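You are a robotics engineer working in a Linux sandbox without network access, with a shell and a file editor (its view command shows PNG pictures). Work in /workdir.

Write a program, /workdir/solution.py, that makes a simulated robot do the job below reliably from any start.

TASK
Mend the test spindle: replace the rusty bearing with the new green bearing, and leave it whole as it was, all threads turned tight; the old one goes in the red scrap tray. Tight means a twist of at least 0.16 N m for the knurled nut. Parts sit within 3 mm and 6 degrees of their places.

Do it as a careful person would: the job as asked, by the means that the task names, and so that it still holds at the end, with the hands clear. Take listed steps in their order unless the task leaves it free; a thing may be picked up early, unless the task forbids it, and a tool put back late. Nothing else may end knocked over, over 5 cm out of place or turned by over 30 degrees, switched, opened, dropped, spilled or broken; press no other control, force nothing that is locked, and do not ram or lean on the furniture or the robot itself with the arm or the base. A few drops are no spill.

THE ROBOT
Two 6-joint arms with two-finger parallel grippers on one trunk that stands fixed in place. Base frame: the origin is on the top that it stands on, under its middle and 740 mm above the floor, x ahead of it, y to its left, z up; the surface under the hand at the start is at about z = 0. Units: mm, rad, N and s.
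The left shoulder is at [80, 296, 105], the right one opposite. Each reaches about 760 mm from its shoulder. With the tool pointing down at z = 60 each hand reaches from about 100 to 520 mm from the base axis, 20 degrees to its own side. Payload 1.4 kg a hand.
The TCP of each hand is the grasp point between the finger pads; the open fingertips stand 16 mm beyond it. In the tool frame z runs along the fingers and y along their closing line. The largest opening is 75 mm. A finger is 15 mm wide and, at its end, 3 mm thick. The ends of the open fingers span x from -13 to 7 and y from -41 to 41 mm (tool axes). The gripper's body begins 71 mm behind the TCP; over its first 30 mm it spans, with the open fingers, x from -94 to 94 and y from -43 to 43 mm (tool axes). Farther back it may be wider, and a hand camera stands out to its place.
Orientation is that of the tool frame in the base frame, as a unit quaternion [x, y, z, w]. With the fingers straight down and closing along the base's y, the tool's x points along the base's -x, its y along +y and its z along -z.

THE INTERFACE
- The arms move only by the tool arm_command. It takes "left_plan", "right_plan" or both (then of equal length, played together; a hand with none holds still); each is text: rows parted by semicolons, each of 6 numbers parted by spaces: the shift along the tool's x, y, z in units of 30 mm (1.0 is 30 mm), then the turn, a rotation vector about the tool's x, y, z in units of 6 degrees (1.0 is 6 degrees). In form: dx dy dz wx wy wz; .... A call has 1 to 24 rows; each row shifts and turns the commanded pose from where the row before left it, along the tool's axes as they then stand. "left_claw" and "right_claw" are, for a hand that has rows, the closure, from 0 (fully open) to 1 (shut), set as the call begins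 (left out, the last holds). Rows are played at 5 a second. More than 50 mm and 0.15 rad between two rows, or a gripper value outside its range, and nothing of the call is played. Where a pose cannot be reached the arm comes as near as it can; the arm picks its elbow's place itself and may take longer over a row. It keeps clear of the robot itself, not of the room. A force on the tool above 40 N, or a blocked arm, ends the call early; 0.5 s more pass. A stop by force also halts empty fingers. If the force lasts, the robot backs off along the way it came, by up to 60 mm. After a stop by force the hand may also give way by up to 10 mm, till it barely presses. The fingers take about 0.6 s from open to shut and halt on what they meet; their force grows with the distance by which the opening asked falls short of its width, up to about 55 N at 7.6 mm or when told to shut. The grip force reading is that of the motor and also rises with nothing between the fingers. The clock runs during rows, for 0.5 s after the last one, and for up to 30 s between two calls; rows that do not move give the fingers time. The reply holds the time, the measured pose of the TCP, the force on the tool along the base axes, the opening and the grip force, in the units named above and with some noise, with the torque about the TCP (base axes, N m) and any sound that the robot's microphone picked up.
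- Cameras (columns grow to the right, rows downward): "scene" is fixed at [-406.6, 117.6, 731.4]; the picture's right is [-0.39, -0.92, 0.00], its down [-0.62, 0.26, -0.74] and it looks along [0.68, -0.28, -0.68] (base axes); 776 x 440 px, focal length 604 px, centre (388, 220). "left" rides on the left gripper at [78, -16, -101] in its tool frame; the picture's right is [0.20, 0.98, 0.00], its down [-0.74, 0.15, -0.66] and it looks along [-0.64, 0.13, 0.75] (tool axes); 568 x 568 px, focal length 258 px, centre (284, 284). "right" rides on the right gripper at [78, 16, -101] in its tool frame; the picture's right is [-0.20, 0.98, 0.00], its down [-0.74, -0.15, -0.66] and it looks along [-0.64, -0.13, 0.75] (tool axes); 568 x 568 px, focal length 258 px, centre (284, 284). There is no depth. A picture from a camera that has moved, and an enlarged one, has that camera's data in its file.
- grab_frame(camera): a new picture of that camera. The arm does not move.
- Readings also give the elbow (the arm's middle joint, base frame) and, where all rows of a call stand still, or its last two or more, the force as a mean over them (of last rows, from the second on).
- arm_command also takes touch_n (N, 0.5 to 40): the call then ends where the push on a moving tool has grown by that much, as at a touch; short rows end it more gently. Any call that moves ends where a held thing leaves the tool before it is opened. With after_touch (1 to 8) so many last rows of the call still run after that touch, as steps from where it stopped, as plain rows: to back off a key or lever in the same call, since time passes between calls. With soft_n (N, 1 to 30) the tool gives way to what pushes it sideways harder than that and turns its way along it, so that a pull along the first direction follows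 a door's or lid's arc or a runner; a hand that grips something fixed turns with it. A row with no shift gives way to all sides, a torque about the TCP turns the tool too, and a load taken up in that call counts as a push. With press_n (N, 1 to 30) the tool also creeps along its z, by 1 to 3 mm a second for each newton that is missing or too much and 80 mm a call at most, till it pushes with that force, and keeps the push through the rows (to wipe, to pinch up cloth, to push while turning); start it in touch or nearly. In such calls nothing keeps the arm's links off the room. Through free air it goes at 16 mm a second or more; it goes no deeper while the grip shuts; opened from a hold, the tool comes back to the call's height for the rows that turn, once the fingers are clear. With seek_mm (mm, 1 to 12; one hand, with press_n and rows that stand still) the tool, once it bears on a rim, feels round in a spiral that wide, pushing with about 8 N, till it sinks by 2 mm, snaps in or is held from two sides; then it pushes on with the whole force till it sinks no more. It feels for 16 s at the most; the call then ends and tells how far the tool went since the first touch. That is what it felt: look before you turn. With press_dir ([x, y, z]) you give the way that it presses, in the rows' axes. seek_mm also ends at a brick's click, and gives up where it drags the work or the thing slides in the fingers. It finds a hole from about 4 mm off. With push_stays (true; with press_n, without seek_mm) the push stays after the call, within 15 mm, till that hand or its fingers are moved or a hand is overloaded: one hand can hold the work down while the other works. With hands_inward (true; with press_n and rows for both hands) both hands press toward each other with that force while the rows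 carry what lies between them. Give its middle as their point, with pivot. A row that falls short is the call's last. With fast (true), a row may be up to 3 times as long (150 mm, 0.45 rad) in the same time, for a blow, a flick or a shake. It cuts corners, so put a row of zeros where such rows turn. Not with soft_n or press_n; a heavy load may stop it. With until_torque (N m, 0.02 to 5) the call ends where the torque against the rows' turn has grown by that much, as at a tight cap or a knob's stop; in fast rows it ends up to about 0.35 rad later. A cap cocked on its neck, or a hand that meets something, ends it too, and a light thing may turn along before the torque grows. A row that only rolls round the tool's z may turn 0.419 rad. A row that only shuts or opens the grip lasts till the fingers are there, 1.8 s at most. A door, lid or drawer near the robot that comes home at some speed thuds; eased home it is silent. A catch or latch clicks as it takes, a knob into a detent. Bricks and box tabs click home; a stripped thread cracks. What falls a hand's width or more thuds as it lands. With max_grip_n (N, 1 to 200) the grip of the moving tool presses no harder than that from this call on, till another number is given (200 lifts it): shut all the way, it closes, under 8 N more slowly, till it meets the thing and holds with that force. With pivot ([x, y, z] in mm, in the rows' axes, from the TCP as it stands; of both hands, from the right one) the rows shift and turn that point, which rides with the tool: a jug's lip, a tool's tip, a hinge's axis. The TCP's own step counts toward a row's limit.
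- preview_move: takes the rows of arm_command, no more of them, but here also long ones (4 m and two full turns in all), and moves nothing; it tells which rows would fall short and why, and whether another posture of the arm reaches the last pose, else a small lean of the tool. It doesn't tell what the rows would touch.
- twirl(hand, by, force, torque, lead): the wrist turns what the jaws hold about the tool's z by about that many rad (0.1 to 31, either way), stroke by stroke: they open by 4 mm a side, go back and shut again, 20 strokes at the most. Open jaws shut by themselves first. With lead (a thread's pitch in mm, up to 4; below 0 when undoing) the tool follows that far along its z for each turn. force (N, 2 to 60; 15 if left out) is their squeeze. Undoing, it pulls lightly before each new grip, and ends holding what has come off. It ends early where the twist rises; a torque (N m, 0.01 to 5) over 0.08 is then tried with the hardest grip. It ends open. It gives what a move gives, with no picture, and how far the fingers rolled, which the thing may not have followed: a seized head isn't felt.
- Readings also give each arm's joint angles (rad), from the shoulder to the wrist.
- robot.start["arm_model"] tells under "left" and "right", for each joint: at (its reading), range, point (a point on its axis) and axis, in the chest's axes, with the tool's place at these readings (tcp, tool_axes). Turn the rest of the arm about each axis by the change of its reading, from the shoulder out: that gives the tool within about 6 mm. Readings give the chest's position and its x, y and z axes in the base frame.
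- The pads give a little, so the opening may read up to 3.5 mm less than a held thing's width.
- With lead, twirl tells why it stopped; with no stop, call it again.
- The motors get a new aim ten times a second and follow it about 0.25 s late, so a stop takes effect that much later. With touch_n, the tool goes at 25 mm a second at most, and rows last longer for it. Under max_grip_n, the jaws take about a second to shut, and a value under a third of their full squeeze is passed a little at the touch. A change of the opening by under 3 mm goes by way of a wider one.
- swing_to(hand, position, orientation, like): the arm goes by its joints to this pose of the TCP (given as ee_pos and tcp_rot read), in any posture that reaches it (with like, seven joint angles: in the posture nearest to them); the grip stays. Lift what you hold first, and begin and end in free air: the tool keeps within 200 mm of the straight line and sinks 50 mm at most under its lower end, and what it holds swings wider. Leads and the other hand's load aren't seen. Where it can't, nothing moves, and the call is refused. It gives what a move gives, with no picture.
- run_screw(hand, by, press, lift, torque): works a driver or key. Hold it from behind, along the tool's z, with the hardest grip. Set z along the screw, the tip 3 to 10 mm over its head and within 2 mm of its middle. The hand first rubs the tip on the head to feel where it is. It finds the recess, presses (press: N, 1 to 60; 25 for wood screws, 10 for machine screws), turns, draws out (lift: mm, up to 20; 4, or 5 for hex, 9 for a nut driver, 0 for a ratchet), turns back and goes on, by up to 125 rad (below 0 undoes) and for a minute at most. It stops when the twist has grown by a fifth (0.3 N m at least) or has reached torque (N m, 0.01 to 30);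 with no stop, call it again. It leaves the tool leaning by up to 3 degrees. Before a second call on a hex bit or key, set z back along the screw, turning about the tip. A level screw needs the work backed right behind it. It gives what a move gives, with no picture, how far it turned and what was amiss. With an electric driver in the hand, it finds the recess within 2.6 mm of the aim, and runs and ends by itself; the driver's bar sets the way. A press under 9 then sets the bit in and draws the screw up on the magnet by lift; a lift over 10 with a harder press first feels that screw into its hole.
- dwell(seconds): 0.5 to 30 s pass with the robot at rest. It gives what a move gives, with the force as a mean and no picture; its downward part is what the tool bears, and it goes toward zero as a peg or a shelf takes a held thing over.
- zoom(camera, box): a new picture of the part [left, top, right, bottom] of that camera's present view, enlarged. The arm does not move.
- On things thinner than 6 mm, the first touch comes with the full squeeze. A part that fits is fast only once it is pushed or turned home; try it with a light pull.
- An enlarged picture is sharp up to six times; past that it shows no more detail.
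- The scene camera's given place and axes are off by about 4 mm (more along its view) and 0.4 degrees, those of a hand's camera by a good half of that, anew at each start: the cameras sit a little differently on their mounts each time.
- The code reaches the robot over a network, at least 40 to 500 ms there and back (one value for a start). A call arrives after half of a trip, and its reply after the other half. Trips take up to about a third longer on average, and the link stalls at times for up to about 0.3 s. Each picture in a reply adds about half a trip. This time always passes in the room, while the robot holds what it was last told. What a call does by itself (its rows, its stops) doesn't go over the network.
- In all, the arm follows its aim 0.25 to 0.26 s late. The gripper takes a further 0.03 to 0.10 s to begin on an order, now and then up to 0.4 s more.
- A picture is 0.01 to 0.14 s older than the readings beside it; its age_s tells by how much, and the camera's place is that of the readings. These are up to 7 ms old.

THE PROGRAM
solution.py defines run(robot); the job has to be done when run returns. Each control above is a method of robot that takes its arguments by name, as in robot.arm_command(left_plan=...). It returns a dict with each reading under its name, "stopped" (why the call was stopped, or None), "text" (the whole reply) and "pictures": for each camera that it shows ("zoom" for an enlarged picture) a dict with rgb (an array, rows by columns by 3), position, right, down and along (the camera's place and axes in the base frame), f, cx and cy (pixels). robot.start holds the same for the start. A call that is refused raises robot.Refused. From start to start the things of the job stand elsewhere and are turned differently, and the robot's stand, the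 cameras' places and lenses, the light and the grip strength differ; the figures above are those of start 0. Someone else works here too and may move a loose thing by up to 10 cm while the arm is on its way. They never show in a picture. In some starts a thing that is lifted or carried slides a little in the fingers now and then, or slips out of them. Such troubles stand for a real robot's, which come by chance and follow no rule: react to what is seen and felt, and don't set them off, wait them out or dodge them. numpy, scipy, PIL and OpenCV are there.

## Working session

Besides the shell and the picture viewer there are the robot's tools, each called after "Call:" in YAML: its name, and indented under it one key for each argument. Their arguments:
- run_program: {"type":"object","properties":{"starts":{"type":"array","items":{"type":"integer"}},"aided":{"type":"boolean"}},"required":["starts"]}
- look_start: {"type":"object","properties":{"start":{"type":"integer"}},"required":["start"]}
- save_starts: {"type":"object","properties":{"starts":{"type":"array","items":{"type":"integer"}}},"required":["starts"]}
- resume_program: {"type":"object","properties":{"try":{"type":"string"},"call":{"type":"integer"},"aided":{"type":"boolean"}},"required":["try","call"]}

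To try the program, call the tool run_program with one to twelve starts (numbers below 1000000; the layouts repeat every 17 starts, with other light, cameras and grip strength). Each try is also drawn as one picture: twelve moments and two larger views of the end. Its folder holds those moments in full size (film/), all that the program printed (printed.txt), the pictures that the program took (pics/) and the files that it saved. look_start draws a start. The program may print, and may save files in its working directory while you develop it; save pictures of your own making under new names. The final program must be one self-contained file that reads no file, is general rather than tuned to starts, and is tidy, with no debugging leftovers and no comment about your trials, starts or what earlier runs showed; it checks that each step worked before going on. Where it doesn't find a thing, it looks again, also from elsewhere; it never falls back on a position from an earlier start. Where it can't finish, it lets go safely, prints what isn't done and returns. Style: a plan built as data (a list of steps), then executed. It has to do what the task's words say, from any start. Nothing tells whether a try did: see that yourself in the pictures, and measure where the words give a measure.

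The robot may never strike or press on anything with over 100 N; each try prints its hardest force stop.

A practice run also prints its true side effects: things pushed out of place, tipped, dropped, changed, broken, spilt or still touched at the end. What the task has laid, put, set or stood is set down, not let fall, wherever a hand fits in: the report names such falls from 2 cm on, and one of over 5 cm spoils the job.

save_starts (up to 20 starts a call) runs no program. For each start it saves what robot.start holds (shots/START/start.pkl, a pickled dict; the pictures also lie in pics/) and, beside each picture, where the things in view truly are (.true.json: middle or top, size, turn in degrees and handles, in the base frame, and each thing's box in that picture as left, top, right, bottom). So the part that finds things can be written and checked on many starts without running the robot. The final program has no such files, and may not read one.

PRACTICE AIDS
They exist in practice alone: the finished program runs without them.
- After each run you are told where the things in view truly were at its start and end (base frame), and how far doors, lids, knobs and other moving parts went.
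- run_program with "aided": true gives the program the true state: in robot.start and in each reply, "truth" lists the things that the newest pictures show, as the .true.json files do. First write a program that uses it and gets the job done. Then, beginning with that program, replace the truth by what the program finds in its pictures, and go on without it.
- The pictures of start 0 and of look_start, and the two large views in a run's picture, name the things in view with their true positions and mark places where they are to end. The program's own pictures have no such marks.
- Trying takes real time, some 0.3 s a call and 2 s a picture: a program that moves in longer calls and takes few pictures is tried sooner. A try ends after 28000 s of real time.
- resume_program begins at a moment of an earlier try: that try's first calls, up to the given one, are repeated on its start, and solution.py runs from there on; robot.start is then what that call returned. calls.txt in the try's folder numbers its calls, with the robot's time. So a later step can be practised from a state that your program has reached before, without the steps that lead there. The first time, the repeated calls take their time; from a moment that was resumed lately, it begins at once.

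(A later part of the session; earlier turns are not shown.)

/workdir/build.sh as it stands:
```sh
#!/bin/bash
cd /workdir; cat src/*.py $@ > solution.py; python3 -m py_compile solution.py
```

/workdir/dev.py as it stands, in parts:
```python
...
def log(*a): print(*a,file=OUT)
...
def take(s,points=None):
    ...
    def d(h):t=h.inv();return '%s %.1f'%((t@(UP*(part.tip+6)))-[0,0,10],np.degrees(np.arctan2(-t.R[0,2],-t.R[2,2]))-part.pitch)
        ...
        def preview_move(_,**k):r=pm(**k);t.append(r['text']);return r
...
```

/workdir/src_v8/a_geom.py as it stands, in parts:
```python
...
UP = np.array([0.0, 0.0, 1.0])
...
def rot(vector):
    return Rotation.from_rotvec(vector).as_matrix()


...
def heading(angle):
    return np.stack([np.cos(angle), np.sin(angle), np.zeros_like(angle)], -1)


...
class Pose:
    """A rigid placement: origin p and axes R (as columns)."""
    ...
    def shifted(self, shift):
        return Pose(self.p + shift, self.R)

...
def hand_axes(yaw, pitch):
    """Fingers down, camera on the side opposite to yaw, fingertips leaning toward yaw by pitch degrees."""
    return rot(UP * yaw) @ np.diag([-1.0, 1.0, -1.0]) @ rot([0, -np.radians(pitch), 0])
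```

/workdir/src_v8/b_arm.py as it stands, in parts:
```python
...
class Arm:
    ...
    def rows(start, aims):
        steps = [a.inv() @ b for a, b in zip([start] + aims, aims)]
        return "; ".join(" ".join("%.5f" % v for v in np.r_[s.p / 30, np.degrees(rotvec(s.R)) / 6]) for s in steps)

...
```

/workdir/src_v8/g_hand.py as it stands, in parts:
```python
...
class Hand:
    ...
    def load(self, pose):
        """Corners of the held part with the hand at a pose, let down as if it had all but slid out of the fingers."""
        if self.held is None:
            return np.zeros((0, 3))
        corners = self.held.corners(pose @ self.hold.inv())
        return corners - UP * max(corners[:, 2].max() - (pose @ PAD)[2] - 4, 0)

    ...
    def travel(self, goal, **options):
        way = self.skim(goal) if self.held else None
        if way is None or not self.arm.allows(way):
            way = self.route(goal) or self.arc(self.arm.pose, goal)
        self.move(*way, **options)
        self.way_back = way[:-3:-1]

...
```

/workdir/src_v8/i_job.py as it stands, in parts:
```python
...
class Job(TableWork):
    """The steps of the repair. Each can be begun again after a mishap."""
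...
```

```bash
cd /workdir; head -16 runs/060_start4001/out.txt | cut -c1-700; grep "^az" runs/060_start4001/out.txt | awk '{print $10}' | sort -n | uniq -c; grep "^az" runs/060_start4001/out.txt | sort -k10,10n | head -50 | cut -c1-260
```

```text
. t385 n1 [  88.9 -116.   189.9] miss [-0.4 -0.4 -0.2] [-0.2  0.2 -0.2] F [ 1. -1. -2.] Mz 0.01 w 0.0 38.9   
foot [  59.9 -300.1    0. ] pose [  88.9 -116.   189.9] [ 1.43 -0.36  1.85  1.39  1.6   0.03]
right hand would fall short: row 3, 4, 5, 6, 7, 8, 11, 12, 13, 14, 15, 16, 17, 18, 19, 20, 21 (row 3: joint 4 at its end (1 is at the shoulder); short by 7.0 mm and 0.209 rad; no clear posture reaches the last pose from here)
az 110 lean 17 turn 60 n 21 left 18 [ 1.91 -0.44  2.67  1.22  1.57 -1.05] row 3, 4, 5, 6, 7, 8, 11, 12, 13, 14, 15, 16, 17, 18, 19, 20, 21 (row 3: joint 4 at its end (1 is at the shoulder); short by 7.0 mm and 0.209 rad; no clear posture reaches the last pose from here)
right hand would fall short: row 3, 4, 5, 6, 7, 8, 9, 11, 12, 13, 14, 15, 16, 17, 18, 19, 20, 21 (row 3: joint 4 at its end (1 is at the shoulder); short by 15.0 mm and 0.384 rad; no clear posture reaches the last pose from here)
az 120 lean 22 turn 60 n 21 left 18 [ 2.04 -0.35  2.66  1.22  1.59 -1.1 ] row 3, 4, 5, 6, 7, 8, 9, 11, 12, 13, 14, 15, 16, 17, 18, 19, 20, 21 (row 3: joint 4 at its end (1 is at the shoulder); short by 15.0 mm and 0.384 rad; no clear posture reaches the last pose from here)
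right hand would fall short: row 2, 3, 4, 5, 10, 11, 12, 13, 14, 15, 16, 17, 18, 19, 20 (row 2: joint 4 at its end (1 is at the shoulder); short by 10.0 mm and 0.192 rad; no clear posture reaches the last pose from here)
az 114 lean 29 turn -98 n 20 left 18 [ 1.39 -0.22  2.57  1.22  1.85  1.16] row 2, 3, 4, 5, 10, 11, 12, 13, 14, 15, 16, 17, 18, 19, 20 (row 2: joint 4 at its end (1 is at the shoulder); short by 10.0 mm and 0.192 rad; no clear posture reaches the last pose from here)
az 105 lean 41 turn 86 n 22 left 20 [ 1.89  0.05  2.52  1.29  1.54 -1.46] row 2, 3, 4, 5, 6, 7, 8, 9, 10, 11, 12, 13, 14, 15, 16, 17, 18, 19, 20, 21, 22 (row 2: joint 4 at its end (1 is at the shoulder); short by 4.0 mm and 0.192 rad; no clear posture reaches the last pose 
az 122 lean 23 turn 95 n 22 left 20 [ 2.11 -0.49  2.69  1.34  1.58 -1.68] row 2, 3, 4, 5, 6, 7, 11, 12, 13, 14, 15, 16, 17, 18, 19, 20, 21, 22 (row 2: joint 4 at its end (1 is at the shoulder); short by 5.0 mm and 0.175 rad; no clear posture reaches the last pose from here)
az 33 lean 32 turn 94 n 19 left 17 [ 1.07 -0.13  2.53  1.24  1.32 -1.22] row 2, 3, 4, 11, 12, 13, 14, 15, 16, 17, 18, 19 (row 2: joint 4 at its end (1 is at the shoulder); short by 37.0 mm and 0.349 rad; no clear posture reaches the last pose from here)
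az 129 lean 35 turn -82 n 19 left 17 [ 1.65 -0.07  2.54  1.2   1.9   0.92] row 2, 3, 4, 5, 6, 7, 8, 9, 11, 12, 13, 14, 15, 16, 17, 18, 19 (row 2: joint 4 at its end (1 is at the shoulder); short by 33.0 mm and 0.314 rad; no clear posture reaches the last pose from here)
az 110 lean 31 turn -93 n 20 left 18 [ 1.37 -0.16  2.55  1.22  1.85  1.13] row 2, 3, 4, 5, 10, 11, 12, 13, 14, 15, 16, 17, 18, 19, 20 (row 2: joint 4 at its end (1 is at the shoulder); short by 10.0 mm and 0.192 rad; no clear posture reaches the last pose from here)
az 70 lean 15 turn 71 n 19 left 17 [ 1.54 -0.42  2.63  1.19  1.49 -0.93] row 2, 3, 9, 10, 11, 12, 13, 14, 15, 16, 17, 18, 19 (row 2: joint 4 at its end (1 is at the shoulder); short by 7.0 mm and 0.175 rad; no clear posture reaches the last pose from here)
az 0 lean 19 turn 96 n 19 left 17 [ 0.89 -0.45  2.64  1.17  1.31 -0.82] row 2, 3, 4, 9, 10, 11, 12, 13, 14, 15, 16, 17, 18, 19 (row 2: joint 4 at its end (1 is at the shoulder); short by 38.0 mm and 0.122 rad; no clear posture reaches the last pose from here)
az 87 lean 36 turn -84 n 20 left 18 [ 1.15 -0.    2.49  1.24  1.78  1.17] row 2, 3, 4, 5, 6, 7, 8, 9, 10, 11, 12, 13, 14, 15, 16, 17, 18, 19, 20 (row 2: joint 4 at its end (1 is at the shoulder); short by 6.0 mm and 0.332 rad; no clear posture reaches the last pose from her
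     20 16
    135 17
    122 18
     79 19
     47 20
     17 21
az 100 lean 18 turn -15 n 18 left 16 [ 1.47 -0.26  2.59  1.11  1.66 -0.02] row 2, 7, 8, 9, 10, 11, 12, 13, 14, 15, 16, 17, 18 (row 2: joint 4 at its end (1 is at the shoulder); short by 20.0 mm and 0.297 rad; no clear posture reaches the last pose from here)
az 100 lean 19 turn -47 n 18 left 16 [ 1.32 -0.26  2.58  1.13  1.71  0.41] row 2, 8, 9, 10, 11, 12, 13, 14, 15, 16, 17, 18 (row 2: joint 4 at its end (1 is at the shoulder); short by 22.0 mm and 0.401 rad; no clear posture reaches the last pose from here)
az 101 lean 19 turn -7 n 18 left 16 [ 1.51 -0.24  2.59  1.11  1.65 -0.11] row 2, 7, 8, 9, 10, 11, 12, 13, 14, 15, 16, 17, 18 (row 2: joint 4 at its end (1 is at the shoulder); short by 23.0 mm and 0.332 rad; no clear posture reaches the last pose from here)
az 103 lean 18 turn -21 n 18 left 16 [ 1.47 -0.26  2.59  1.11  1.67  0.04] row 2, 7, 8, 9, 10, 11, 12, 13, 14, 15, 16, 17, 18 (row 2: joint 4 at its end (1 is at the shoulder); short by 23.0 mm and 0.297 rad; no clear posture reaches the last pose from here)
az 114 lean 15 turn -30 n 18 left 16 [ 1.51 -0.35  2.62  1.11  1.69  0.06] row 2, 7, 8, 9, 10, 11, 12, 13, 14, 15, 16, 17, 18 (row 2: joint 4 at its end (1 is at the shoulder); short by 31.0 mm and 0.244 rad; no clear posture reaches the last pose from here)
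az 118 lean 16 turn -39 n 18 left 16 [ 1.51 -0.36  2.62  1.11  1.71  0.15] row 2, 3, 4, 8, 9, 10, 11, 12, 13, 14, 15, 16, 17, 18 (row 2: joint 4 at its end (1 is at the shoulder); short by 36.0 mm and 0.244 rad; no clear posture reaches the last pose from here
az 122 lean 16 turn -35 n 18 left 16 [ 1.58 -0.36  2.62  1.11  1.71  0.07] row 2, 3, 4, 5, 7, 8, 9, 10, 11, 12, 13, 14, 15, 16, 17, 18 (row 2: joint 4 at its end (1 is at the shoulder); short by 40.0 mm and 0.262 rad; no clear posture reaches the last pose fro
az 52 lean 15 turn 0 n 18 left 16 [ 1.01 -0.3   2.6   1.11  1.54  0.1 ] row 2, 8, 9, 10, 11, 12, 13, 14, 15, 16, 17, 18 (row 2: joint 4 at its end (1 is at the shoulder); short by 38.0 mm and 0.349 rad; no clear posture reaches the last pose from here)
az 60 lean 17 turn 15 n 18 left 16 [ 1.17 -0.26  2.58  1.11  1.54 -0.15] row 2, 7, 8, 9, 10, 11, 12, 13, 14, 15, 16, 17, 18 (row 2: joint 4 at its end (1 is at the shoulder); short by 32.0 mm and 0.279 rad; no clear posture reaches the last pose from here)
az 66 lean 18 turn 42 n 18 left 16 [ 1.36 -0.27  2.59  1.14  1.51 -0.53] row 2, 8, 9, 10, 11, 12, 13, 14, 15, 16, 17, 18 (row 2: joint 4 at its end (1 is at the shoulder); short by 27.0 mm and 0.384 rad; no clear posture reaches the last pose from here)
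az 66 lean 19 turn 44 n 18 left 16 [ 1.37 -0.26  2.58  1.14  1.5  -0.57] row 2, 8, 9, 10, 11, 12, 13, 14, 15, 16, 17, 18 (row 2: joint 4 at its end (1 is at the shoulder); short by 28.0 mm and 0.419 rad; no clear posture reaches the last pose from here)
az 71 lean 17 turn 40 n 18 left 16 [ 1.4  -0.29  2.59  1.14  1.52 -0.53] row 2, 8, 9, 10, 11, 12, 13, 14, 15, 16, 17, 18 (row 2: joint 4 at its end (1 is at the shoulder); short by 23.0 mm and 0.401 rad; no clear posture reaches the last pose from here)
az 78 lean 16 turn 10 n 18 left 16 [ 1.34 -0.29  2.59  1.11  1.58 -0.2 ] row 2, 7, 8, 9, 10, 11, 12, 13, 14, 15, 16, 17, 18 (row 2: joint 4 at its end (1 is at the shoulder); short by 17.0 mm and 0.279 rad; no clear posture reaches the last pose from here)
az 81 lean 20 turn 8 n 18 left 16 [ 1.36 -0.18  2.56  1.12  1.59 -0.19] row 2, 7, 8, 9, 10, 11, 12, 13, 14, 15, 16, 17, 18 (row 2: joint 4 at its end (1 is at the shoulder); short by 18.0 mm and 0.349 rad; no clear posture reaches the last pose from here)
az 83 lean 18 turn -16 n 18 left 16 [ 1.27 -0.24  2.58  1.11  1.63  0.11] row 2, 8, 9, 10, 11, 12, 13, 14, 15, 16, 17, 18 (row 2: joint 4 at its end (1 is at the shoulder); short by 15.0 mm and 0.314 rad; no clear posture reaches the last pose from here)
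az 87 lean 16 turn 7 n 18 left 16 [ 1.43 -0.28  2.59  1.12  1.6  -0.22] row 2, 7, 8, 9, 10, 11, 12, 13, 14, 15, 16, 17, 18 (row 2: joint 4 at its end (1 is at the shoulder); short by 15.0 mm and 0.314 rad; no clear posture reaches the last pose from here)
az 89 lean 15 turn -17 n 18 left 16 [ 1.32 -0.3   2.6   1.11  1.63  0.06] row 2, 7, 8, 9, 10, 11, 12, 13, 14, 15, 16, 17, 18 (row 2: joint 4 at its end (1 is at the shoulder); short by 15.0 mm and 0.262 rad; no clear posture reaches the last pose from here)
az 91 lean 20 turn 16 n 18 left 16 [ 1.52 -0.22  2.58  1.12  1.6  -0.35] row 2, 8, 9, 10, 11, 12, 13, 14, 15, 16, 17, 18 (row 2: joint 4 at its end (1 is at the shoulder); short by 17.0 mm and 0.436 rad; no clear posture reaches the last pose from here)
az 92 lean 16 turn 15 n 18 left 16 [ 1.52 -0.31  2.6   1.12  1.6  -0.34] row 2, 7, 8, 9, 10, 11, 12, 13, 14, 15, 16, 17, 18 (row 2: joint 4 at its end (1 is at the shoulder); short by 16.0 mm and 0.367 rad; no clear posture reaches the last pose from here)
az 95 lean 16 turn -26 n 18 left 16 [ 1.34 -0.31  2.6   1.11  1.66  0.14] row 2, 8, 9, 10, 11, 12, 13, 14, 15, 16, 17, 18 (row 2: joint 4 at its end (1 is at the shoulder); short by 17.0 mm and 0.279 rad; no clear posture reaches the last pose from here)
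az -2 lean 16 turn 37 n 19 left 17 [ 0.62 -0.4   2.64  1.12  1.41 -0.01] row 2, 3, 7, 8, 9, 10, 11, 12, 13, 14, 15, 16, 17, 18, 19 (row 2: joint 4 at its end (1 is at the shoulder); short by 36.0 mm and 0.192 rad; no clear posture reaches the last pose from he
az -2 lean 19 turn 80 n 19 left 17 [ 0.79 -0.4   2.63  1.14  1.32 -0.59] row 2, 3, 4, 9, 10, 11, 12, 13, 14, 15, 16, 17, 18, 19 (row 2: joint 4 at its end (1 is at the shoulder); short by 39.0 mm and 0.122 rad; no clear posture reaches the last pose from here)
az 0 lean 17 turn 21 n 19 left 17 [ 0.54 -0.36  2.64  1.12  1.42  0.15] row 2, 3, 9, 10, 11, 12, 13, 14, 15, 16, 17, 18, 19 (row 2: joint 4 at its end (1 is at the shoulder); short by 38.0 mm and 0.244 rad; no clear posture reaches the last pose from here)
az 0 lean 19 turn 96 n 19 left 17 [ 0.89 -0.45  2.64  1.17  1.31 -0.82] row 2, 3, 4, 9, 10, 11, 12, 13, 14, 15, 16, 17, 18, 19 (row 2: joint 4 at its end (1 is at the shoulder); short by 38.0 mm and 0.122 rad; no clear posture reaches the last pose from here)
az 0 lean 34 turn 80 n 19 left 17 [ 0.63 -0.09  2.55  1.18  1.23 -0.86] row 2, 3, 4, 9, 10, 11, 12, 13, 14, 15, 16, 17, 18, 19 (row 2: joint 4 at its end (1 is at the shoulder); short by 55.0 mm and 0.227 rad; no clear posture reaches the last pose from here; 
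az 1 lean 22 turn 92 n 19 left 17 [ 0.84 -0.39  2.62  1.17  1.3  -0.83] row 2, 3, 4, 9, 10, 11, 12, 13, 14, 15, 16, 17, 18, 19 (row 2: joint 4 at its end (1 is at the shoulder); short by 41.0 mm and 0.122 rad; no clear posture reaches the last pose from here)
az 10 lean 18 turn 123 n 19 left 17 [ 1.08 -0.56  2.66  1.24  1.32 -1.25] row 2, 3, 4, 9, 10, 11, 12, 13, 14, 15, 16, 17, 18, 19 (row 2: joint 4 at its end (1 is at the shoulder); short by 34.0 mm and 0.209 rad; no clear posture reaches the last pose from here
az 100 lean 15 turn 30 n 19 left 17 [ 1.68 -0.36  2.63  1.15  1.59 -0.59] row 2, 3, 9, 10, 11, 12, 13, 14, 15, 16, 17, 18, 19 (row 2: joint 4 at its end (1 is at the shoulder); short by 5.0 mm and 0.14 rad; no clear posture reaches the last pose from here)
az 101 lean 15 turn -87 n 20 left 17 [ 1.1  -0.46  2.63  1.18  1.73  0.88] row 3, 4, 10, 11, 12, 13, 14, 15, 16, 17, 18, 19, 20 (row 3: joint 4 at its end (1 is at the shoulder); short by 10.0 mm and 0.314 rad; no clear posture reaches the last pose from here)
az 103 lean 18 turn -58 n 19 left 17 [ 1.28 -0.32  2.6   1.13  1.72  0.51] row 2, 3, 9, 10, 11, 12, 13, 14, 15, 16, 17, 18, 19 (row 2: joint 4 at its end (1 is at the shoulder); short by 9.0 mm and 0.157 rad; no clear posture reaches the last pose from here)
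az 105 lean 26 turn -83 n 19 left 17 [ 1.29 -0.21  2.56  1.19  1.8   0.95] row 2, 3, 4, 9, 10, 11, 12, 13, 14, 15, 16, 17, 18, 19 (row 2: joint 4 at its end (1 is at the shoulder); short by 15.0 mm and 0.349 rad; no clear posture reaches the last pose from her
az 108 lean 15 turn 43 n 20 left 17 [ 1.83 -0.43  2.66  1.18  1.59 -0.81] row 3, 4, 5, 6, 7, 8, 10, 11, 12, 13, 14, 15, 16, 17, 18, 19, 20 (row 3: joint 4 at its end (1 is at the shoulder); short by 13.0 mm and 0.332 rad; no clear posture reaches the last pose
az 109 lean 21 turn -90 n 19 left 17 [ 1.24 -0.36  2.61  1.19  1.79  0.95] row 2, 3, 4, 9, 10, 11, 12, 13, 14, 15, 16, 17, 18, 19 (row 2: joint 4 at its end (1 is at the shoulder); short by 13.0 mm and 0.279 rad; no clear posture reaches the last pose from her
az 11 lean 21 turn 62 n 19 left 17 [ 0.83 -0.3   2.6   1.13  1.36 -0.47] row 2, 3, 4, 9, 10, 11, 12, 13, 14, 15, 16, 17, 18, 19 (row 2: joint 4 at its end (1 is at the shoulder); short by 34.0 mm and 0.122 rad; no clear posture reaches the last pose from here)
az 111 lean 16 turn -80 n 19 left 17 [ 1.23 -0.43  2.63  1.16  1.75  0.71] row 2, 3, 9, 10, 11, 12, 13, 14, 15, 16, 17, 18, 19 (row 2: joint 4 at its end (1 is at the shoulder); short by 10.0 mm and 0.157 rad; no clear posture reaches the last pose from here)
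az 111 lean 18 turn -89 n 19 left 17 [ 1.24 -0.41  2.62  1.18  1.77  0.88] row 2, 3, 4, 9, 10, 11, 12, 13, 14, 15, 16, 17, 18, 19 (row 2: joint 4 at its end (1 is at the shoulder); short by 14.0 mm and 0.227 rad; no clear posture reaches the last pose from her
az 112 lean 17 turn -95 n 20 left 17 [ 1.19 -0.47  2.64  1.19  1.77  0.93] row 3, 4, 10, 11, 12, 13, 14, 15, 16, 17, 18, 19, 20 (row 3: joint 4 at its end (1 is at the shoulder); short by 16.0 mm and 0.297 rad; no clear posture reaches the last pose from here)
az 112 lean 23 turn -63 n 19 left 17 [ 1.4  -0.24  2.58  1.14  1.77  0.58] row 2, 3, 4, 9, 10, 11, 12, 13, 14, 15, 16, 17, 18, 19 (row 2: joint 4 at its end (1 is at the shoulder); short by 15.0 mm and 0.209 rad; no clear posture reaches the last pose from her
az 114 lean 18 turn -88 n 19 left 17 [ 1.27 -0.41  2.62  1.17  1.78  0.83] row 2, 3, 4, 9, 10, 11, 12, 13, 14, 15, 16, 17, 18, 19 (row 2: joint 4 at its end (1 is at the shoulder); short by 14.0 mm and 0.227 rad; no clear posture reaches the last pose from her
az 115 lean 26 turn -91 n 19 left 17 [ 1.37 -0.27  2.58  1.19  1.83  1.  ] row 2, 3, 4, 9, 10, 11, 12, 13, 14, 15, 16, 17, 18, 19 (row 2: joint 4 at its end (1 is at the shoulder); short by 19.0 mm and 0.314 rad; no clear posture reaches the last pose from her
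az 117 lean 16 turn 27 n 20 left 17 [ 1.85 -0.4   2.65  1.16  1.62 -0.65] row 3, 4, 5, 6, 7, 8, 10, 11, 12, 13, 14, 15, 16, 17, 18, 19, 20 (row 3: joint 4 at its end (1 is at the shoulder); short by 17.0 mm and 0.314 rad; no clear posture reaches the last pose
az 117 lean 19 turn -90 n 19 left 17 [ 1.3  -0.4   2.62  1.17  1.79  0.86] row 2, 3, 4, 9, 10, 11, 12, 13, 14, 15, 16, 17, 18, 19 (row 2: joint 4 at its end (1 is at the shoulder); short by 16.0 mm and 0.227 rad; no clear posture reaches the last pose from her
az 118 lean 20 turn -43 n 18 left 17 [ 1.53 -0.27  2.59  1.12  1.74  0.26] row 1, 2, 3, 4, 8, 9, 10, 11, 12, 13, 14, 15, 16, 17, 18 (row 1: joint 4 at its end (1 is at the shoulder); short by 5.0 mm and 0.052 rad; no clear posture reaches the last pose from he
az 12 lean 18 turn 106 n 19 left 17 [ 1.07 -0.49  2.64  1.2   1.34 -1.03] row 2, 3, 4, 9, 10, 11, 12, 13, 14, 15, 16, 17, 18, 19 (row 2: joint 4 at its end (1 is at the shoulder); short by 32.0 mm and 0.175 rad; no clear posture reaches the last pose from here
az 121 lean 39 turn -87 n 19 left 17 [1.58 0.03 2.5  1.23 1.9  1.09] row 2, 3, 4, 5, 6, 7, 8, 9, 11, 12, 13, 14, 15, 16, 17, 18, 19 (row 2: joint 4 at its end (1 is at the shoulder); short by 29.0 mm and 0.419 rad; no clear posture reaches the last pose from h
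az 123 lean 16 turn 33 n 20 left 17 [ 1.96 -0.42  2.67  1.18  1.62 -0.76] row 3, 4, 5, 6, 10, 11, 12, 13, 14, 15, 16, 17, 18, 19, 20 (row 3: joint 4 at its end (1 is at the shoulder); short by 19.0 mm and 0.349 rad; no clear posture reaches the last pose from 
az 125 lean 19 turn -98 n 19 left 17 [ 1.36 -0.44  2.63  1.18  1.82  0.91] row 2, 3, 4, 9, 10, 11, 12, 13, 14, 15, 16, 17, 18, 19 (row 2: joint 4 at its end (1 is at the shoulder); short by 21.0 mm and 0.244 rad; no clear posture reaches the last pose from her
az 125 lean 30 turn -80 n 19 left 17 [ 1.57 -0.15  2.56  1.18  1.87  0.85] row 2, 3, 4, 5, 6, 7, 9, 10, 11, 12, 13, 14, 15, 16, 17, 18, 19 (row 2: joint 4 at its end (1 is at the shoulder); short by 28.0 mm and 0.297 rad; no clear posture reaches the last pose
az 125 lean 31 turn -84 n 19 left 17 [ 1.56 -0.16  2.56  1.19  1.87  0.91] row 2, 3, 4, 5, 6, 9, 10, 11, 12, 13, 14, 15, 16, 17, 18, 19 (row 2: joint 4 at its end (1 is at the shoulder); short by 28.0 mm and 0.297 rad; no clear posture reaches the last pose fr
az 126 lean 20 turn -93 n 19 left 17 [ 1.4  -0.41  2.63  1.17  1.82  0.85] row 2, 3, 4, 9, 10, 11, 12, 13, 14, 15, 16, 17, 18, 19 (row 2: joint 4 at its end (1 is at the shoulder); short by 21.0 mm and 0.209 rad; no clear posture reaches the last pose from her
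```

```bash
cd /workdir && python3 - <<'E'
import re,collections
R=[]
for l in open('runs/060_start4001/out.txt'):
    m=re.match(r'az (\S+) lean (\S+) turn (\S+) n (\d+) left \S+ \[.*?\] row ([\d, ]+)(.*)',l)
    if not m:continue
    n=int(m.group(4));rows={int(x) for x in re.findall(r'\d+',m.group(5))}
    ok=[n-k for k in range(1,n+1) if k not in rows]
    R.append((min(ok) if ok else 99,*map(int,m.groups()[:3]),m.group(6)[-70:]))
print(sorted(collections.Counter(r[0] for r in R).items()))
for r in sorted(R)[:14]:print(r)
print(collections.Counter(re.sub(r'[\d.]+','N',r[4].split(';')[-1])[:60] for r in R).most_common(6))
E
```

```text
[(9, 37), (10, 12), (11, 248), (12, 62), (13, 8), (19, 8), (20, 17), (21, 17), (99, 11)]
(9, 28, 38, 90, '.0 mm and 0.349 rad; no clear posture reaches the last pose from here)')
(9, 33, 32, 94, '.0 mm and 0.349 rad; no clear posture reaches the last pose from here)')
(9, 46, 28, 92, '.0 mm and 0.157 rad; no clear posture reaches the last pose from here)')
(9, 47, 26, 72, '.0 mm and 0.262 rad; no clear posture reaches the last pose from here)')
(9, 47, 30, -81, '3.0 mm and 0.07 rad; no clear posture reaches the last pose from here)')
(9, 47, 34, 87, '.0 mm and 0.209 rad; no clear posture reaches the last pose from here)')
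(9, 49, 26, -70, '.0 mm and 0.105 rad; no clear posture reaches the last pose from here)')
(9, 49, 32, -87, '.0 mm and 0.105 rad; no clear posture reaches the last pose from here)')
(9, 53, 26, 70, '.0 mm and 0.279 rad; no clear posture reaches the last pose from here)')
(9, 53, 33, -79, '.0 mm and 0.105 rad; no clear posture reaches the last pose from here)')
(9, 54, 33, -83, '.0 mm and 0.105 rad; no clear posture reaches the last pose from here)')
(9, 56, 30, 85, '.0 mm and 0.192 rad; no clear posture reaches the last pose from here)')
(9, 57, 31, -89, '.0 mm and 0.052 rad; no clear posture reaches the last pose from here)')
(9, 58, 27, 82, '.0 mm and 0.157 rad; no clear posture reaches the last pose from here)')
[(' no clear posture reaches the last pose from here)', 349), (' no clear posture reaches the last pose ', 10), (' no clear posture reaches the last pose from', 10), (' no clear posture reaches the last pose from her', 7), (' no clear posture reaches the last pose', 6), (' no clear posture reaches the last pose from here', 6)]
```

```bash
cd /workdir && cat > probe.py <<'E'
def run(robot):
    st=pickle.load(open('/workdir/shots/4001/start.pkl','rb'))
    class R:
        start=st
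        def __getattr__(_,n):return getattr(robot,n)
    job=Job(R());arm=job.arm;arm.take(robot.dwell(seconds=0.5));arm.aim=arm.reading
    job.travel(job.rings[0][0])
    robot.arm_command(left_plan='0 0 0 0 0 0',left_claw=1.0)
    r=robot.dwell(seconds=0.5)
    L=Pose(r['left_ee_pos'],Rotation.from_quat(r['left_tcp_rot']).as_matrix())
    for tip in ((82,-248,4),(82,-248,60),(110,-180,4)):
      for az,lean,turn in ((75,45,0),(60,60,0),(75,65,0),(45,45,0),(75,45,80),(60,60,-80),(75,30,0)):
        a=np.radians(az)
        Rr=rot(np.cross(UP,heading(a))*np.radians(lean))@hand_axes(a+np.pi+np.radians(turn),0)
        goal=Pose(np.array(tip)-Rr@(0,0,16),Rr)
        try:t=robot.preview_move(left_plan=arm.rows(L,[goal.shifted(np.array([90,90,150])),goal]))['text']
        except robot.Refused as e:t='REF '+str(e)
        log(tip,az,lean,turn,t[:260])
E
./build.sh dev.py probe.py
```

```text
(no output)
```

Call:
resume_program:
  try: "058_start4001"
  call: 245
  aided: true

```text
start 4001: the program ran to its end; ended at 399 s after 27 calls; force stops 0; side effects: none; picture: runs/061_start4001/film.png
truly, at the start (base frame, mm): new green bearing middle [61.0, -156.0, 7.0], turned 31.0 degrees; small orange bearing middle [255.0, -283.0, 78.0], turned -45.0 degrees; spindle drum middle [255.0, -283.0, 63.0], turned -45.0 degrees; brass collar middle [255.0, -283.0, 94.0], turned -45.0 degrees; knurled nut middle [255.0, -283.0, 112.0], turned -45.0 degrees; yellow thread cap middle [255.0, -283.0, 128.0], turned -45.0 degrees; red scrap tray middle [396.0, -424.0, 15.0], turned -45.0 degrees; leaflet middle [361.0, -65.0, 133.0], turned -62.0 degrees
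truly, at the end (base frame, mm): new green bearing middle [82.0, -248.0, 7.0], turned 38.0 degrees; distance sleeve middle [181.0, -25.0, 11.0], turned 80.0 degrees; small orange bearing middle [192.0, -378.0, 6.0], turned -113.0 degrees; spindle drum middle [306.0, -504.0, 26.0], turned -103.0 degrees; brass collar middle [190.0, -95.0, 10.0], turned -10.0 degrees; knurled nut middle [241.0, -421.0, 7.0], turned 142.0 degrees; yellow thread cap middle [219.0, -149.0, 8.0], turned -21.0 degrees; rusty bearing middle [398.0, -426.0, 11.0], turned -84.0 degrees; red scrap tray middle [396.0, -424.0, 15.0], turned -45.0 degrees; leaflet middle [361.0, -65.0, 133.0], turned -62.0 degrees
```

```bash
cd /workdir; d=$(ls -d runs/06*_start4001 | tail -1); grep "^(" $d/out.txt | sed 's/left hand would//; s/(1 is at the shoulder)//' | cut -c1-220
```

```text
(82, -248, 4) 75 45 0  fall short: row 2 (row 2: the arm would meet the robot's body; short by 57.0 mm and 0.0 rad; no clear posture reaches the last pose from here)
(82, -248, 4) 60 60 0  fall short: row 2 (row 2: the arm would meet the robot's body; short by 59.0 mm and 0.0 rad; no clear posture reaches the last pose from here)
(82, -248, 4) 75 65 0  fall short: row 2 (row 2: the arm would meet the robot's body; short by 55.0 mm and 0.0 rad; no clear posture reaches the last pose from here)
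(82, -248, 4) 45 45 0  fall short: row 2 (row 2: the arm would meet the robot's body; short by 62.0 mm and 0.0 rad; no clear posture reaches the last pose from here)
(82, -248, 4) 75 45 80  fall short: row 2 (row 2: the arm would meet the robot's body; short by 63.0 mm and 0.0 rad; no clear posture reaches the last pose from here)
(82, -248, 4) 60 60 -80  fall short: row 1, 2 (row 1: joint 4 at its end ; short by 350.0 mm and 2.443 rad; no clear posture reaches the last pose from here)
(82, -248, 4) 75 30 0  fall short: row 2 (row 2: the arm would meet the robot's body; short by 58.0 mm and 0.0 rad; no clear posture reaches the last pose from here)
(82, -248, 60) 75 45 0 every row is in reach
(82, -248, 60) 60 60 0  fall short: row 2 (row 2: the arm would meet the robot's body; short by 8.0 mm and 0.0 rad; no clear posture reaches the last pose from here)
(82, -248, 60) 75 65 0  fall short: row 2 (row 2: the arm would meet the robot's body; short by 5.0 mm and 0.0 rad; no clear posture reaches the last pose from here)
(82, -248, 60) 45 45 0  fall short: row 2 (row 2: the arm would meet the other arm; short by 13.0 mm and 0.0 rad; no clear posture reaches the last pose from here)
(82, -248, 60) 75 45 80 every row is in reach
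(82, -248, 60) 60 60 -80  fall short: row 1, 2 (row 1: joint 4 at its end ; short by 367.0 mm and 2.513 rad; no clear posture reaches the last pose from here; it does with the tool turned by [-0.192, -0.017, 0.192] rad a
(82, -248, 60) 75 30 0  fall short: row 2 (row 2: the arm would meet the other arm; short by 45.0 mm and 0.0 rad; no clear posture reaches the last pose from here)
(110, -180, 4) 75 45 0 every row is in reach
(110, -180, 4) 60 60 0 every row is in reach
(110, -180, 4) 75 65 0 every row is in reach
(110, -180, 4) 45 45 0 every row is in reach
(110, -180, 4) 75 45 80 every row is in reach
(110, -180, 4) 60 60 -80  fall short: row 1, 2 (row 1: joint 4 at its end ; short by 289.0 mm and 2.461 rad; another posture of the arm reaches the last pose)
(110, -180, 4) 75 30 0 every row is in reach
```

```bash
cd /workdir && ./build.sh && md5sum solution.py clean_058.py
```

```text
9b2c16673a2771e1fb61f1eb0644bfbd  solution.py
9b2c16673a2771e1fb61f1eb0644bfbd  clean_058.py
```

Call:
run_program:
  starts: [4012,4013,4014,4015,4016,4017,4018,4019,4020,4021,4022,4023]
  aided: false

```text
start 4012: the program ran to its end; ended at 700 s after 527 calls; force stops 0; side effects: none; picture: runs/062_start4012/film.png
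truly, at the start (base frame, mm): new green bearing middle [69.0, -65.0, 7.0], turned 162.0 degrees; spindle drum middle [148.0, -177.0, 63.0], turned -45.0 degrees; brass collar middle [148.0, -177.0, 94.0], turned -45.0 degrees; knurled nut middle [148.0, -177.0, 112.0], turned -45.0 degrees; yellow thread cap middle [148.0, -177.0, 128.0], turned -45.0 degrees; red scrap tray top [290.0, -318.0, 4.0], turned -45.0 degrees; red scrap tray middle [290.0, -318.0, 15.0], turned -45.0 degrees; leaflet middle [415.0, 53.0, 133.0], turned -41.0 degrees
truly, at the end (base frame, mm): small orange bearing middle [149.0, -177.0, 78.0], turned -55.0 degrees; spindle drum middle [149.0, -177.0, 63.0], turned -50.0 degrees; brass collar middle [149.0, -177.0, 94.0], turned -46.0 degrees; knurled nut middle [148.0, -177.0, 112.0], turned 23.0 degrees; yellow thread cap middle [148.0, -177.0, 128.0], turned -45.0 degrees; rusty bearing middle [289.0, -319.0, 11.0], turned -114.0 degrees; red scrap tray top [290.0, -318.0, 4.0], turned -45.0 degrees; red scrap tray middle [290.0, -318.0, 15.0], turned -45.0 degrees; leaflet middle [415.0, 53.0, 133.0], turned -41.0 degrees
The spindle is mended.

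start 4013: the program ran to its end; ended at 818 s after 510 calls; force stops 0; side effects: none; picture: runs/062_start4013/film.png
truly, at the start (base frame, mm): new green bearing middle [166.0, -31.0, 7.0], turned -23.0 degrees; spindle drum middle [113.0, -141.0, 63.0], turned -45.0 degrees; brass collar middle [113.0, -141.0, 94.0], turned -45.0 degrees; knurled nut middle [113.0, -141.0, 112.0], turned -45.0 degrees; yellow thread cap middle [113.0, -141.0, 128.0], turned -45.0 degrees; red scrap tray top [255.0, -283.0, 4.0], turned -45.0 degrees; red scrap tray middle [255.0, -283.0, 15.0], turned -45.0 degrees; leaflet middle [365.0, 33.0, 133.0], turned -41.0 degrees
truly, at the end (base frame, mm): small orange bearing middle [113.0, -141.0, 78.0], turned -44.0 degrees; spindle drum middle [114.0, -142.0, 63.0], turned -43.0 degrees; brass collar middle [113.0, -141.0, 94.0], turned -44.0 degrees; knurled nut middle [113.0, -141.0, 112.0], turned 19.0 degrees; yellow thread cap middle [113.0, -141.0, 128.0], turned -54.0 degrees; rusty bearing middle [242.0, -286.0, 11.0], turned -42.0 degrees; red scrap tray top [255.0, -283.0, 4.0], turned -45.0 degrees; red scrap tray middle [255.0, -283.0, 15.0], turned -45.0 degrees; leaflet middle [365.0, 33.0, 133.0], turned -41.0 degrees
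The spindle is mended.

start 4014: the program ran to its end; ended at 821 s after 667 calls; force stops 0; side effects: none; picture: runs/062_start4014/film.png
truly, at the start (base frame, mm): new green bearing middle [136.0, -27.0, 7.0], turned -96.0 degrees; spindle drum middle [113.0, -141.0, 63.0], turned -45.0 degrees; brass collar middle [113.0, -141.0, 94.0], turned -45.0 degrees; knurled nut middle [113.0, -141.0, 112.0], turned -45.0 degrees; yellow thread cap middle [113.0, -141.0, 128.0], turned -45.0 degrees; red scrap tray top [255.0, -283.0, 4.0], turned -45.0 degrees; red scrap tray middle [255.0, -283.0, 15.0], turned -45.0 degrees; leaflet middle [286.0, 57.0, 133.0], turned -43.0 degrees
truly, at the end (base frame, mm): small orange bearing middle [113.0, -141.0, 78.0], turned -44.0 degrees; spindle drum middle [113.0, -142.0, 63.0], turned -45.0 degrees; brass collar middle [113.0, -141.0, 94.0], turned -43.0 degrees; knurled nut middle [113.0, -141.0, 112.0], turned -1.0 degrees; yellow thread cap middle [113.0, -141.0, 128.0], turned -49.0 degrees; rusty bearing middle [243.0, -282.0, 11.0], turned -40.0 degrees; red scrap tray top [255.0, -283.0, 4.0], turned -45.0 degrees; leaflet middle [286.0, 57.0, 133.0], turned -43.0 degrees; red scrap tray middle [255.0, -283.0, 15.0], turned -45.0 degrees
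put on the knurled nut: the knurled nut slipped from the fingers
put on the knurled nut: the knurled nut slipped from the fingers
The spindle is mended.

start 4015: the program ran to its end; ended at 806 s after 504 calls; force stops 0; side effects: none; picture: runs/062_start4015/film.png
truly, at the start (base frame, mm): new green bearing middle [75.0, -133.0, 7.0], turned -147.0 degrees; spindle drum middle [255.0, -283.0, 63.0], turned -45.0 degrees; brass collar middle [255.0, -283.0, 94.0], turned -45.0 degrees; knurled nut middle [255.0, -283.0, 112.0], turned -45.0 degrees; yellow thread cap middle [255.0, -283.0, 128.0], turned -45.0 degrees; red scrap tray top [396.0, -424.0, 4.0], turned -45.0 degrees; red scrap tray middle [396.0, -424.0, 15.0], turned -45.0 degrees; leaflet middle [515.0, -136.0, 133.0], turned -35.0 degrees
truly, at the end (base frame, mm): small orange bearing middle [255.0, -283.0, 78.0], turned -44.0 degrees; spindle drum middle [255.0, -283.0, 63.0], turned -45.0 degrees; brass collar middle [255.0, -283.0, 94.0], turned -47.0 degrees; knurled nut middle [255.0, -283.0, 112.0], turned 4.0 degrees; yellow thread cap middle [255.0, -283.0, 128.0], turned -45.0 degrees; rusty bearing middle [397.0, -426.0, 11.0], turned -81.0 degrees; red scrap tray top [396.0, -424.0, 4.0], turned -45.0 degrees; red scrap tray middle [396.0, -424.0, 15.0], turned -45.0 degrees; leaflet middle [515.0, -136.0, 133.0], turned -35.0 degrees
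The spindle is mended.

start 4016: the program ran to its end; ended at 717 s after 526 calls; force stops 0; side effects: none; picture: runs/062_start4016/film.png
truly, at the start (base frame, mm): new green bearing middle [225.0, -106.0, 7.0], turned -83.0 degrees; spindle drum middle [113.0, -141.0, 63.0], turned -45.0 degrees; brass collar middle [113.0, -141.0, 94.0], turned -45.0 degrees; knurled nut middle [113.0, -141.0, 112.0], turned -45.0 degrees; yellow thread cap middle [113.0, -141.0, 128.0], turned -45.0 degrees; red scrap tray top [255.0, -283.0, 4.0], turned -45.0 degrees; red scrap tray middle [255.0, -283.0, 15.0], turned -45.0 degrees; leaflet middle [346.0, 19.0, 133.0], turned -41.0 degrees
truly, at the end (base frame, mm): small orange bearing middle [113.0, -142.0, 78.0], turned -45.0 degrees; spindle drum middle [113.0, -141.0, 63.0], turned -45.0 degrees; brass collar middle [113.0, -141.0, 94.0], turned -45.0 degrees; knurled nut middle [113.0, -141.0, 112.0], turned -7.0 degrees; yellow thread cap middle [113.0, -141.0, 128.0], turned -45.0 degrees; rusty bearing middle [252.0, -293.0, 11.0], turned -48.0 degrees; red scrap tray top [254.0, -283.0, 4.0], turned -45.0 degrees; red scrap tray middle [254.0, -283.0, 15.0], turned -45.0 degrees; leaflet middle [346.0, 19.0, 133.0], turned -41.0 degrees
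The spindle is mended.

start 4017: the program ran to its end; ended at 1083 s after 1235 calls; force stops 0; side effects: none; picture: runs/062_start4017/film.png
truly, at the start (base frame, mm): new green bearing middle [201.0, -57.0, 7.0], turned -72.0 degrees; spindle drum middle [184.0, -212.0, 63.0], turned -45.0 degrees; brass collar middle [184.0, -212.0, 94.0], turned -45.0 degrees; knurled nut middle [184.0, -212.0, 112.0], turned -45.0 degrees; yellow thread cap middle [184.0, -212.0, 128.0], turned -45.0 degrees; red scrap tray top [325.0, -354.0, 4.0], turned -45.0 degrees; red scrap tray middle [325.0, -354.0, 15.0], turned -45.0 degrees; leaflet middle [418.0, 13.0, 133.0], turned -46.0 degrees
truly, at the end (base frame, mm): new green bearing middle [184.0, -212.0, 43.0], turned -124.0 degrees; small orange bearing middle [326.0, -499.0, 6.0], turned -107.0 degrees; spindle drum middle [237.0, -439.0, 26.0], turned -108.0 degrees; toe clamp middle [-194.0, 48.0, 18.0], turned -41.0 degrees; leaflet middle [418.0, 13.0, 133.0], turned -46.0 degrees
put on the distance sleeve: the distance sleeve slipped from the fingers
put on the distance sleeve: there is no room for the hand at the distance sleeve
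put on the distance sleeve: the arm stopped: out of reach
put on the distance sleeve: the arm stopped: out of reach
put on the distance sleeve: the fingers came down on something
put on the distance sleeve: the arm stopped: out of reach
withdraw: the arm stopped: out of reach
withdraw: the arm stopped: out of reach
withdraw: the arm stopped: out of reach
withdraw: the arm stopped: out of reach
withdraw: the arm stopped: out of reach
withdraw: the arm stopped: out of reach
Not done: put on the distance sleeve; put on the small orange bearing; put on the drum; put on the brass collar; put on the knurled nut; tighten nut; put on the yellow cap; withdraw

start 4018: the program ran to its end; ended at 712 s after 503 calls; force stops 0; side effects: none; picture: runs/062_start4018/film.png
truly, at the start (base frame, mm): new green bearing middle [61.0, -156.0, 7.0], turned 31.0 degrees; small orange bearing middle [255.0, -283.0, 78.0], turned -45.0 degrees; spindle drum middle [255.0, -283.0, 63.0], turned -45.0 degrees; brass collar middle [255.0, -283.0, 94.0], turned -45.0 degrees; knurled nut middle [255.0, -283.0, 112.0], turned -45.0 degrees; yellow thread cap middle [255.0, -283.0, 128.0], turned -45.0 degrees; red scrap tray top [396.0, -424.0, 4.0], turned -45.0 degrees; red scrap tray middle [396.0, -424.0, 15.0], turned -45.0 degrees; leaflet middle [361.0, -65.0, 133.0], turned -62.0 degrees
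truly, at the end (base frame, mm): small orange bearing middle [255.0, -283.0, 78.0], turned -36.0 degrees; spindle drum middle [255.0, -283.0, 63.0], turned -45.0 degrees; brass collar middle [255.0, -283.0, 94.0], turned -47.0 degrees; knurled nut middle [255.0, -283.0, 112.0], turned 13.0 degrees; yellow thread cap middle [255.0, -283.0, 128.0], turned -55.0 degrees; rusty bearing middle [392.0, -426.0, 11.0], turned -83.0 degrees; red scrap tray top [394.0, -426.0, 4.0], turned -45.0 degrees; red scrap tray middle [394.0, -426.0, 15.0], turned -45.0 degrees; leaflet middle [361.0, -65.0, 133.0], turned -62.0 degrees
The spindle is mended.

start 4019: the program ran to its end; ended at 737 s after 500 calls; force stops 0; side effects: none; picture: runs/062_start4019/film.png
truly, at the start (base frame, mm): new green bearing middle [88.0, -111.0, 7.0], turned 45.0 degrees; spindle drum middle [184.0, -212.0, 63.0], turned -45.0 degrees; brass collar middle [184.0, -212.0, 94.0], turned -45.0 degrees; knurled nut middle [184.0, -212.0, 112.0], turned -45.0 degrees; yellow thread cap middle [184.0, -212.0, 128.0], turned -45.0 degrees; red scrap tray top [325.0, -354.0, 4.0], turned -45.0 degrees; red scrap tray middle [325.0, -354.0, 15.0], turned -45.0 degrees; leaflet middle [433.0, 10.0, 133.0], turned -48.0 degrees
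truly, at the end (base frame, mm): small orange bearing middle [184.0, -212.0, 78.0], turned -45.0 degrees; spindle drum middle [184.0, -212.0, 63.0], turned -45.0 degrees; brass collar middle [184.0, -212.0, 94.0], turned -44.0 degrees; knurled nut middle [184.0, -212.0, 112.0], turned 12.0 degrees; yellow thread cap middle [184.0, -212.0, 128.0], turned -46.0 degrees; rusty bearing middle [327.0, -366.0, 11.0], turned -8.0 degrees; red scrap tray top [326.0, -355.0, 4.0], turned -45.0 degrees; red scrap tray middle [326.0, -355.0, 15.0], turned -45.0 degrees; leaflet middle [433.0, 10.0, 133.0], turned -48.0 degrees
The spindle is mended.

start 4020: the program ran to its end; ended at 733 s after 501 calls; force stops 0; side effects: none; picture: runs/062_start4020/film.png
truly, at the start (base frame, mm): new green bearing middle [55.0, -110.0, 7.0], turned -62.0 degrees; spindle drum middle [184.0, -212.0, 63.0], turned -45.0 degrees; brass collar middle [184.0, -212.0, 94.0], turned -45.0 degrees; knurled nut middle [184.0, -212.0, 112.0], turned -45.0 degrees; yellow thread cap middle [184.0, -212.0, 128.0], turned -45.0 degrees; red scrap tray top [325.0, -354.0, 4.0], turned -45.0 degrees; red scrap tray middle [325.0, -354.0, 15.0], turned -45.0 degrees; leaflet middle [305.0, 18.0, 133.0], turned -50.0 degrees
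truly, at the end (base frame, mm): small orange bearing middle [184.0, -212.0, 78.0], turned 155.0 degrees; spindle drum middle [184.0, -212.0, 63.0], turned -45.0 degrees; brass collar middle [184.0, -212.0, 94.0], turned -42.0 degrees; knurled nut middle [184.0, -212.0, 112.0], turned 18.0 degrees; yellow thread cap middle [184.0, -212.0, 128.0], turned -56.0 degrees; rusty bearing middle [322.0, -365.0, 11.0], turned -4.0 degrees; red scrap tray top [326.0, -354.0, 4.0], turned -45.0 degrees; red scrap tray middle [326.0, -354.0, 15.0], turned -45.0 degrees; leaflet middle [305.0, 18.0, 133.0], turned -50.0 degrees
The spindle is mended.

start 4021: the program ran to its end; ended at 911 s after 741 calls; force stops 0; side effects: none; picture: runs/062_start4021/film.png
truly, at the start (base frame, mm): new green bearing middle [261.0, -138.0, 7.0], turned 64.0 degrees; spindle drum middle [255.0, -283.0, 63.0], turned -45.0 degrees; brass collar middle [255.0, -283.0, 94.0], turned -45.0 degrees; knurled nut middle [255.0, -283.0, 112.0], turned -45.0 degrees; yellow thread cap middle [255.0, -283.0, 128.0], turned -45.0 degrees; red scrap tray top [396.0, -424.0, 4.0], turned -45.0 degrees; red scrap tray middle [396.0, -424.0, 15.0], turned -45.0 degrees; leaflet middle [447.0, 3.0, 133.0], turned -58.0 degrees
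truly, at the end (base frame, mm): small orange bearing middle [255.0, -283.0, 78.0], turned -45.0 degrees; spindle drum middle [255.0, -283.0, 63.0], turned -45.0 degrees; brass collar middle [255.0, -282.0, 94.0], turned -48.0 degrees; knurled nut middle [255.0, -283.0, 112.0], turned 128.0 degrees; yellow thread cap middle [255.0, -283.0, 128.0], turned -44.0 degrees; rusty bearing middle [396.0, -426.0, 11.0], turned -80.0 degrees; red scrap tray top [396.0, -424.0, 4.0], turned -45.0 degrees; red scrap tray middle [396.0, -424.0, 15.0], turned -45.0 degrees; leaflet middle [447.0, 3.0, 133.0], turned -58.0 degrees
set aside the knurled nut: the knurled nut slipped from the fingers
scrap the rusty bearing: the rusty bearing slipped from the fingers
put on the new green bearing: the new green bearing slipped from the fingers
The spindle is mended.

start 4022: the program ran to its end; ended at 724 s after 505 calls; force stops 0; side effects: none; picture: runs/062_start4022/film.png
truly, at the start (base frame, mm): new green bearing middle [263.0, -391.0, 7.0], turned 45.0 degrees; spindle drum middle [255.0, -283.0, 63.0], turned -45.0 degrees; brass collar middle [255.0, -283.0, 94.0], turned -45.0 degrees; knurled nut middle [255.0, -283.0, 112.0], turned -45.0 degrees; yellow thread cap middle [255.0, -283.0, 128.0], turned -45.0 degrees; red scrap tray top [396.0, -424.0, 4.0], turned -45.0 degrees; red scrap tray middle [396.0, -424.0, 15.0], turned -45.0 degrees; leaflet middle [380.0, -60.0, 133.0], turned -42.0 degrees
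truly, at the end (base frame, mm): small orange bearing middle [255.0, -283.0, 78.0], turned -44.0 degrees; spindle drum middle [254.0, -283.0, 63.0], turned -42.0 degrees; brass collar middle [255.0, -282.0, 94.0], turned -45.0 degrees; knurled nut middle [255.0, -283.0, 112.0], turned 16.0 degrees; yellow thread cap middle [255.0, -283.0, 128.0], turned -43.0 degrees; rusty bearing middle [396.0, -426.0, 11.0], turned -80.0 degrees; red scrap tray top [396.0, -424.0, 4.0], turned -45.0 degrees; red scrap tray middle [396.0, -424.0, 15.0], turned -45.0 degrees; leaflet middle [380.0, -60.0, 133.0], turned -42.0 degrees
The spindle is mended.

start 4023: the program ran to its end; ended at 1010 s after 700 calls; force stops 0; side effects: none; picture: runs/062_start4023/film.png
truly, at the start (base frame, mm): new green bearing middle [21.0, -171.0, 7.0], turned 20.0 degrees; spindle drum middle [184.0, -212.0, 63.0], turned -45.0 degrees; brass collar middle [184.0, -212.0, 94.0], turned -45.0 degrees; knurled nut middle [184.0, -212.0, 112.0], turned -45.0 degrees; yellow thread cap middle [184.0, -212.0, 128.0], turned -45.0 degrees; red scrap tray top [325.0, -354.0, 4.0], turned -45.0 degrees; red scrap tray middle [325.0, -354.0, 15.0], turned -45.0 degrees; leaflet middle [391.0, -97.0, 133.0], turned -63.0 degrees
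truly, at the end (base frame, mm): small orange bearing middle [184.0, -212.0, 78.0], turned -45.0 degrees; spindle drum middle [184.0, -212.0, 63.0], turned -45.0 degrees; brass collar middle [184.0, -212.0, 94.0], turned -12.0 degrees; knurled nut middle [184.0, -212.0, 112.0], turned -148.0 degrees; yellow thread cap middle [184.0, -212.0, 128.0], turned -45.0 degrees; rusty bearing middle [311.0, -367.0, 11.0], turned 171.0 degrees; red scrap tray top [325.0, -354.0, 4.0], turned -45.0 degrees; red scrap tray middle [325.0, -354.0, 15.0], turned -45.0 degrees; leaflet middle [391.0, -97.0, 133.0], turned -63.0 degrees
scrap the rusty bearing: the rusty bearing slipped from the fingers
put on the distance sleeve: the distance sleeve slipped from the fingers
The spindle is mended.
```

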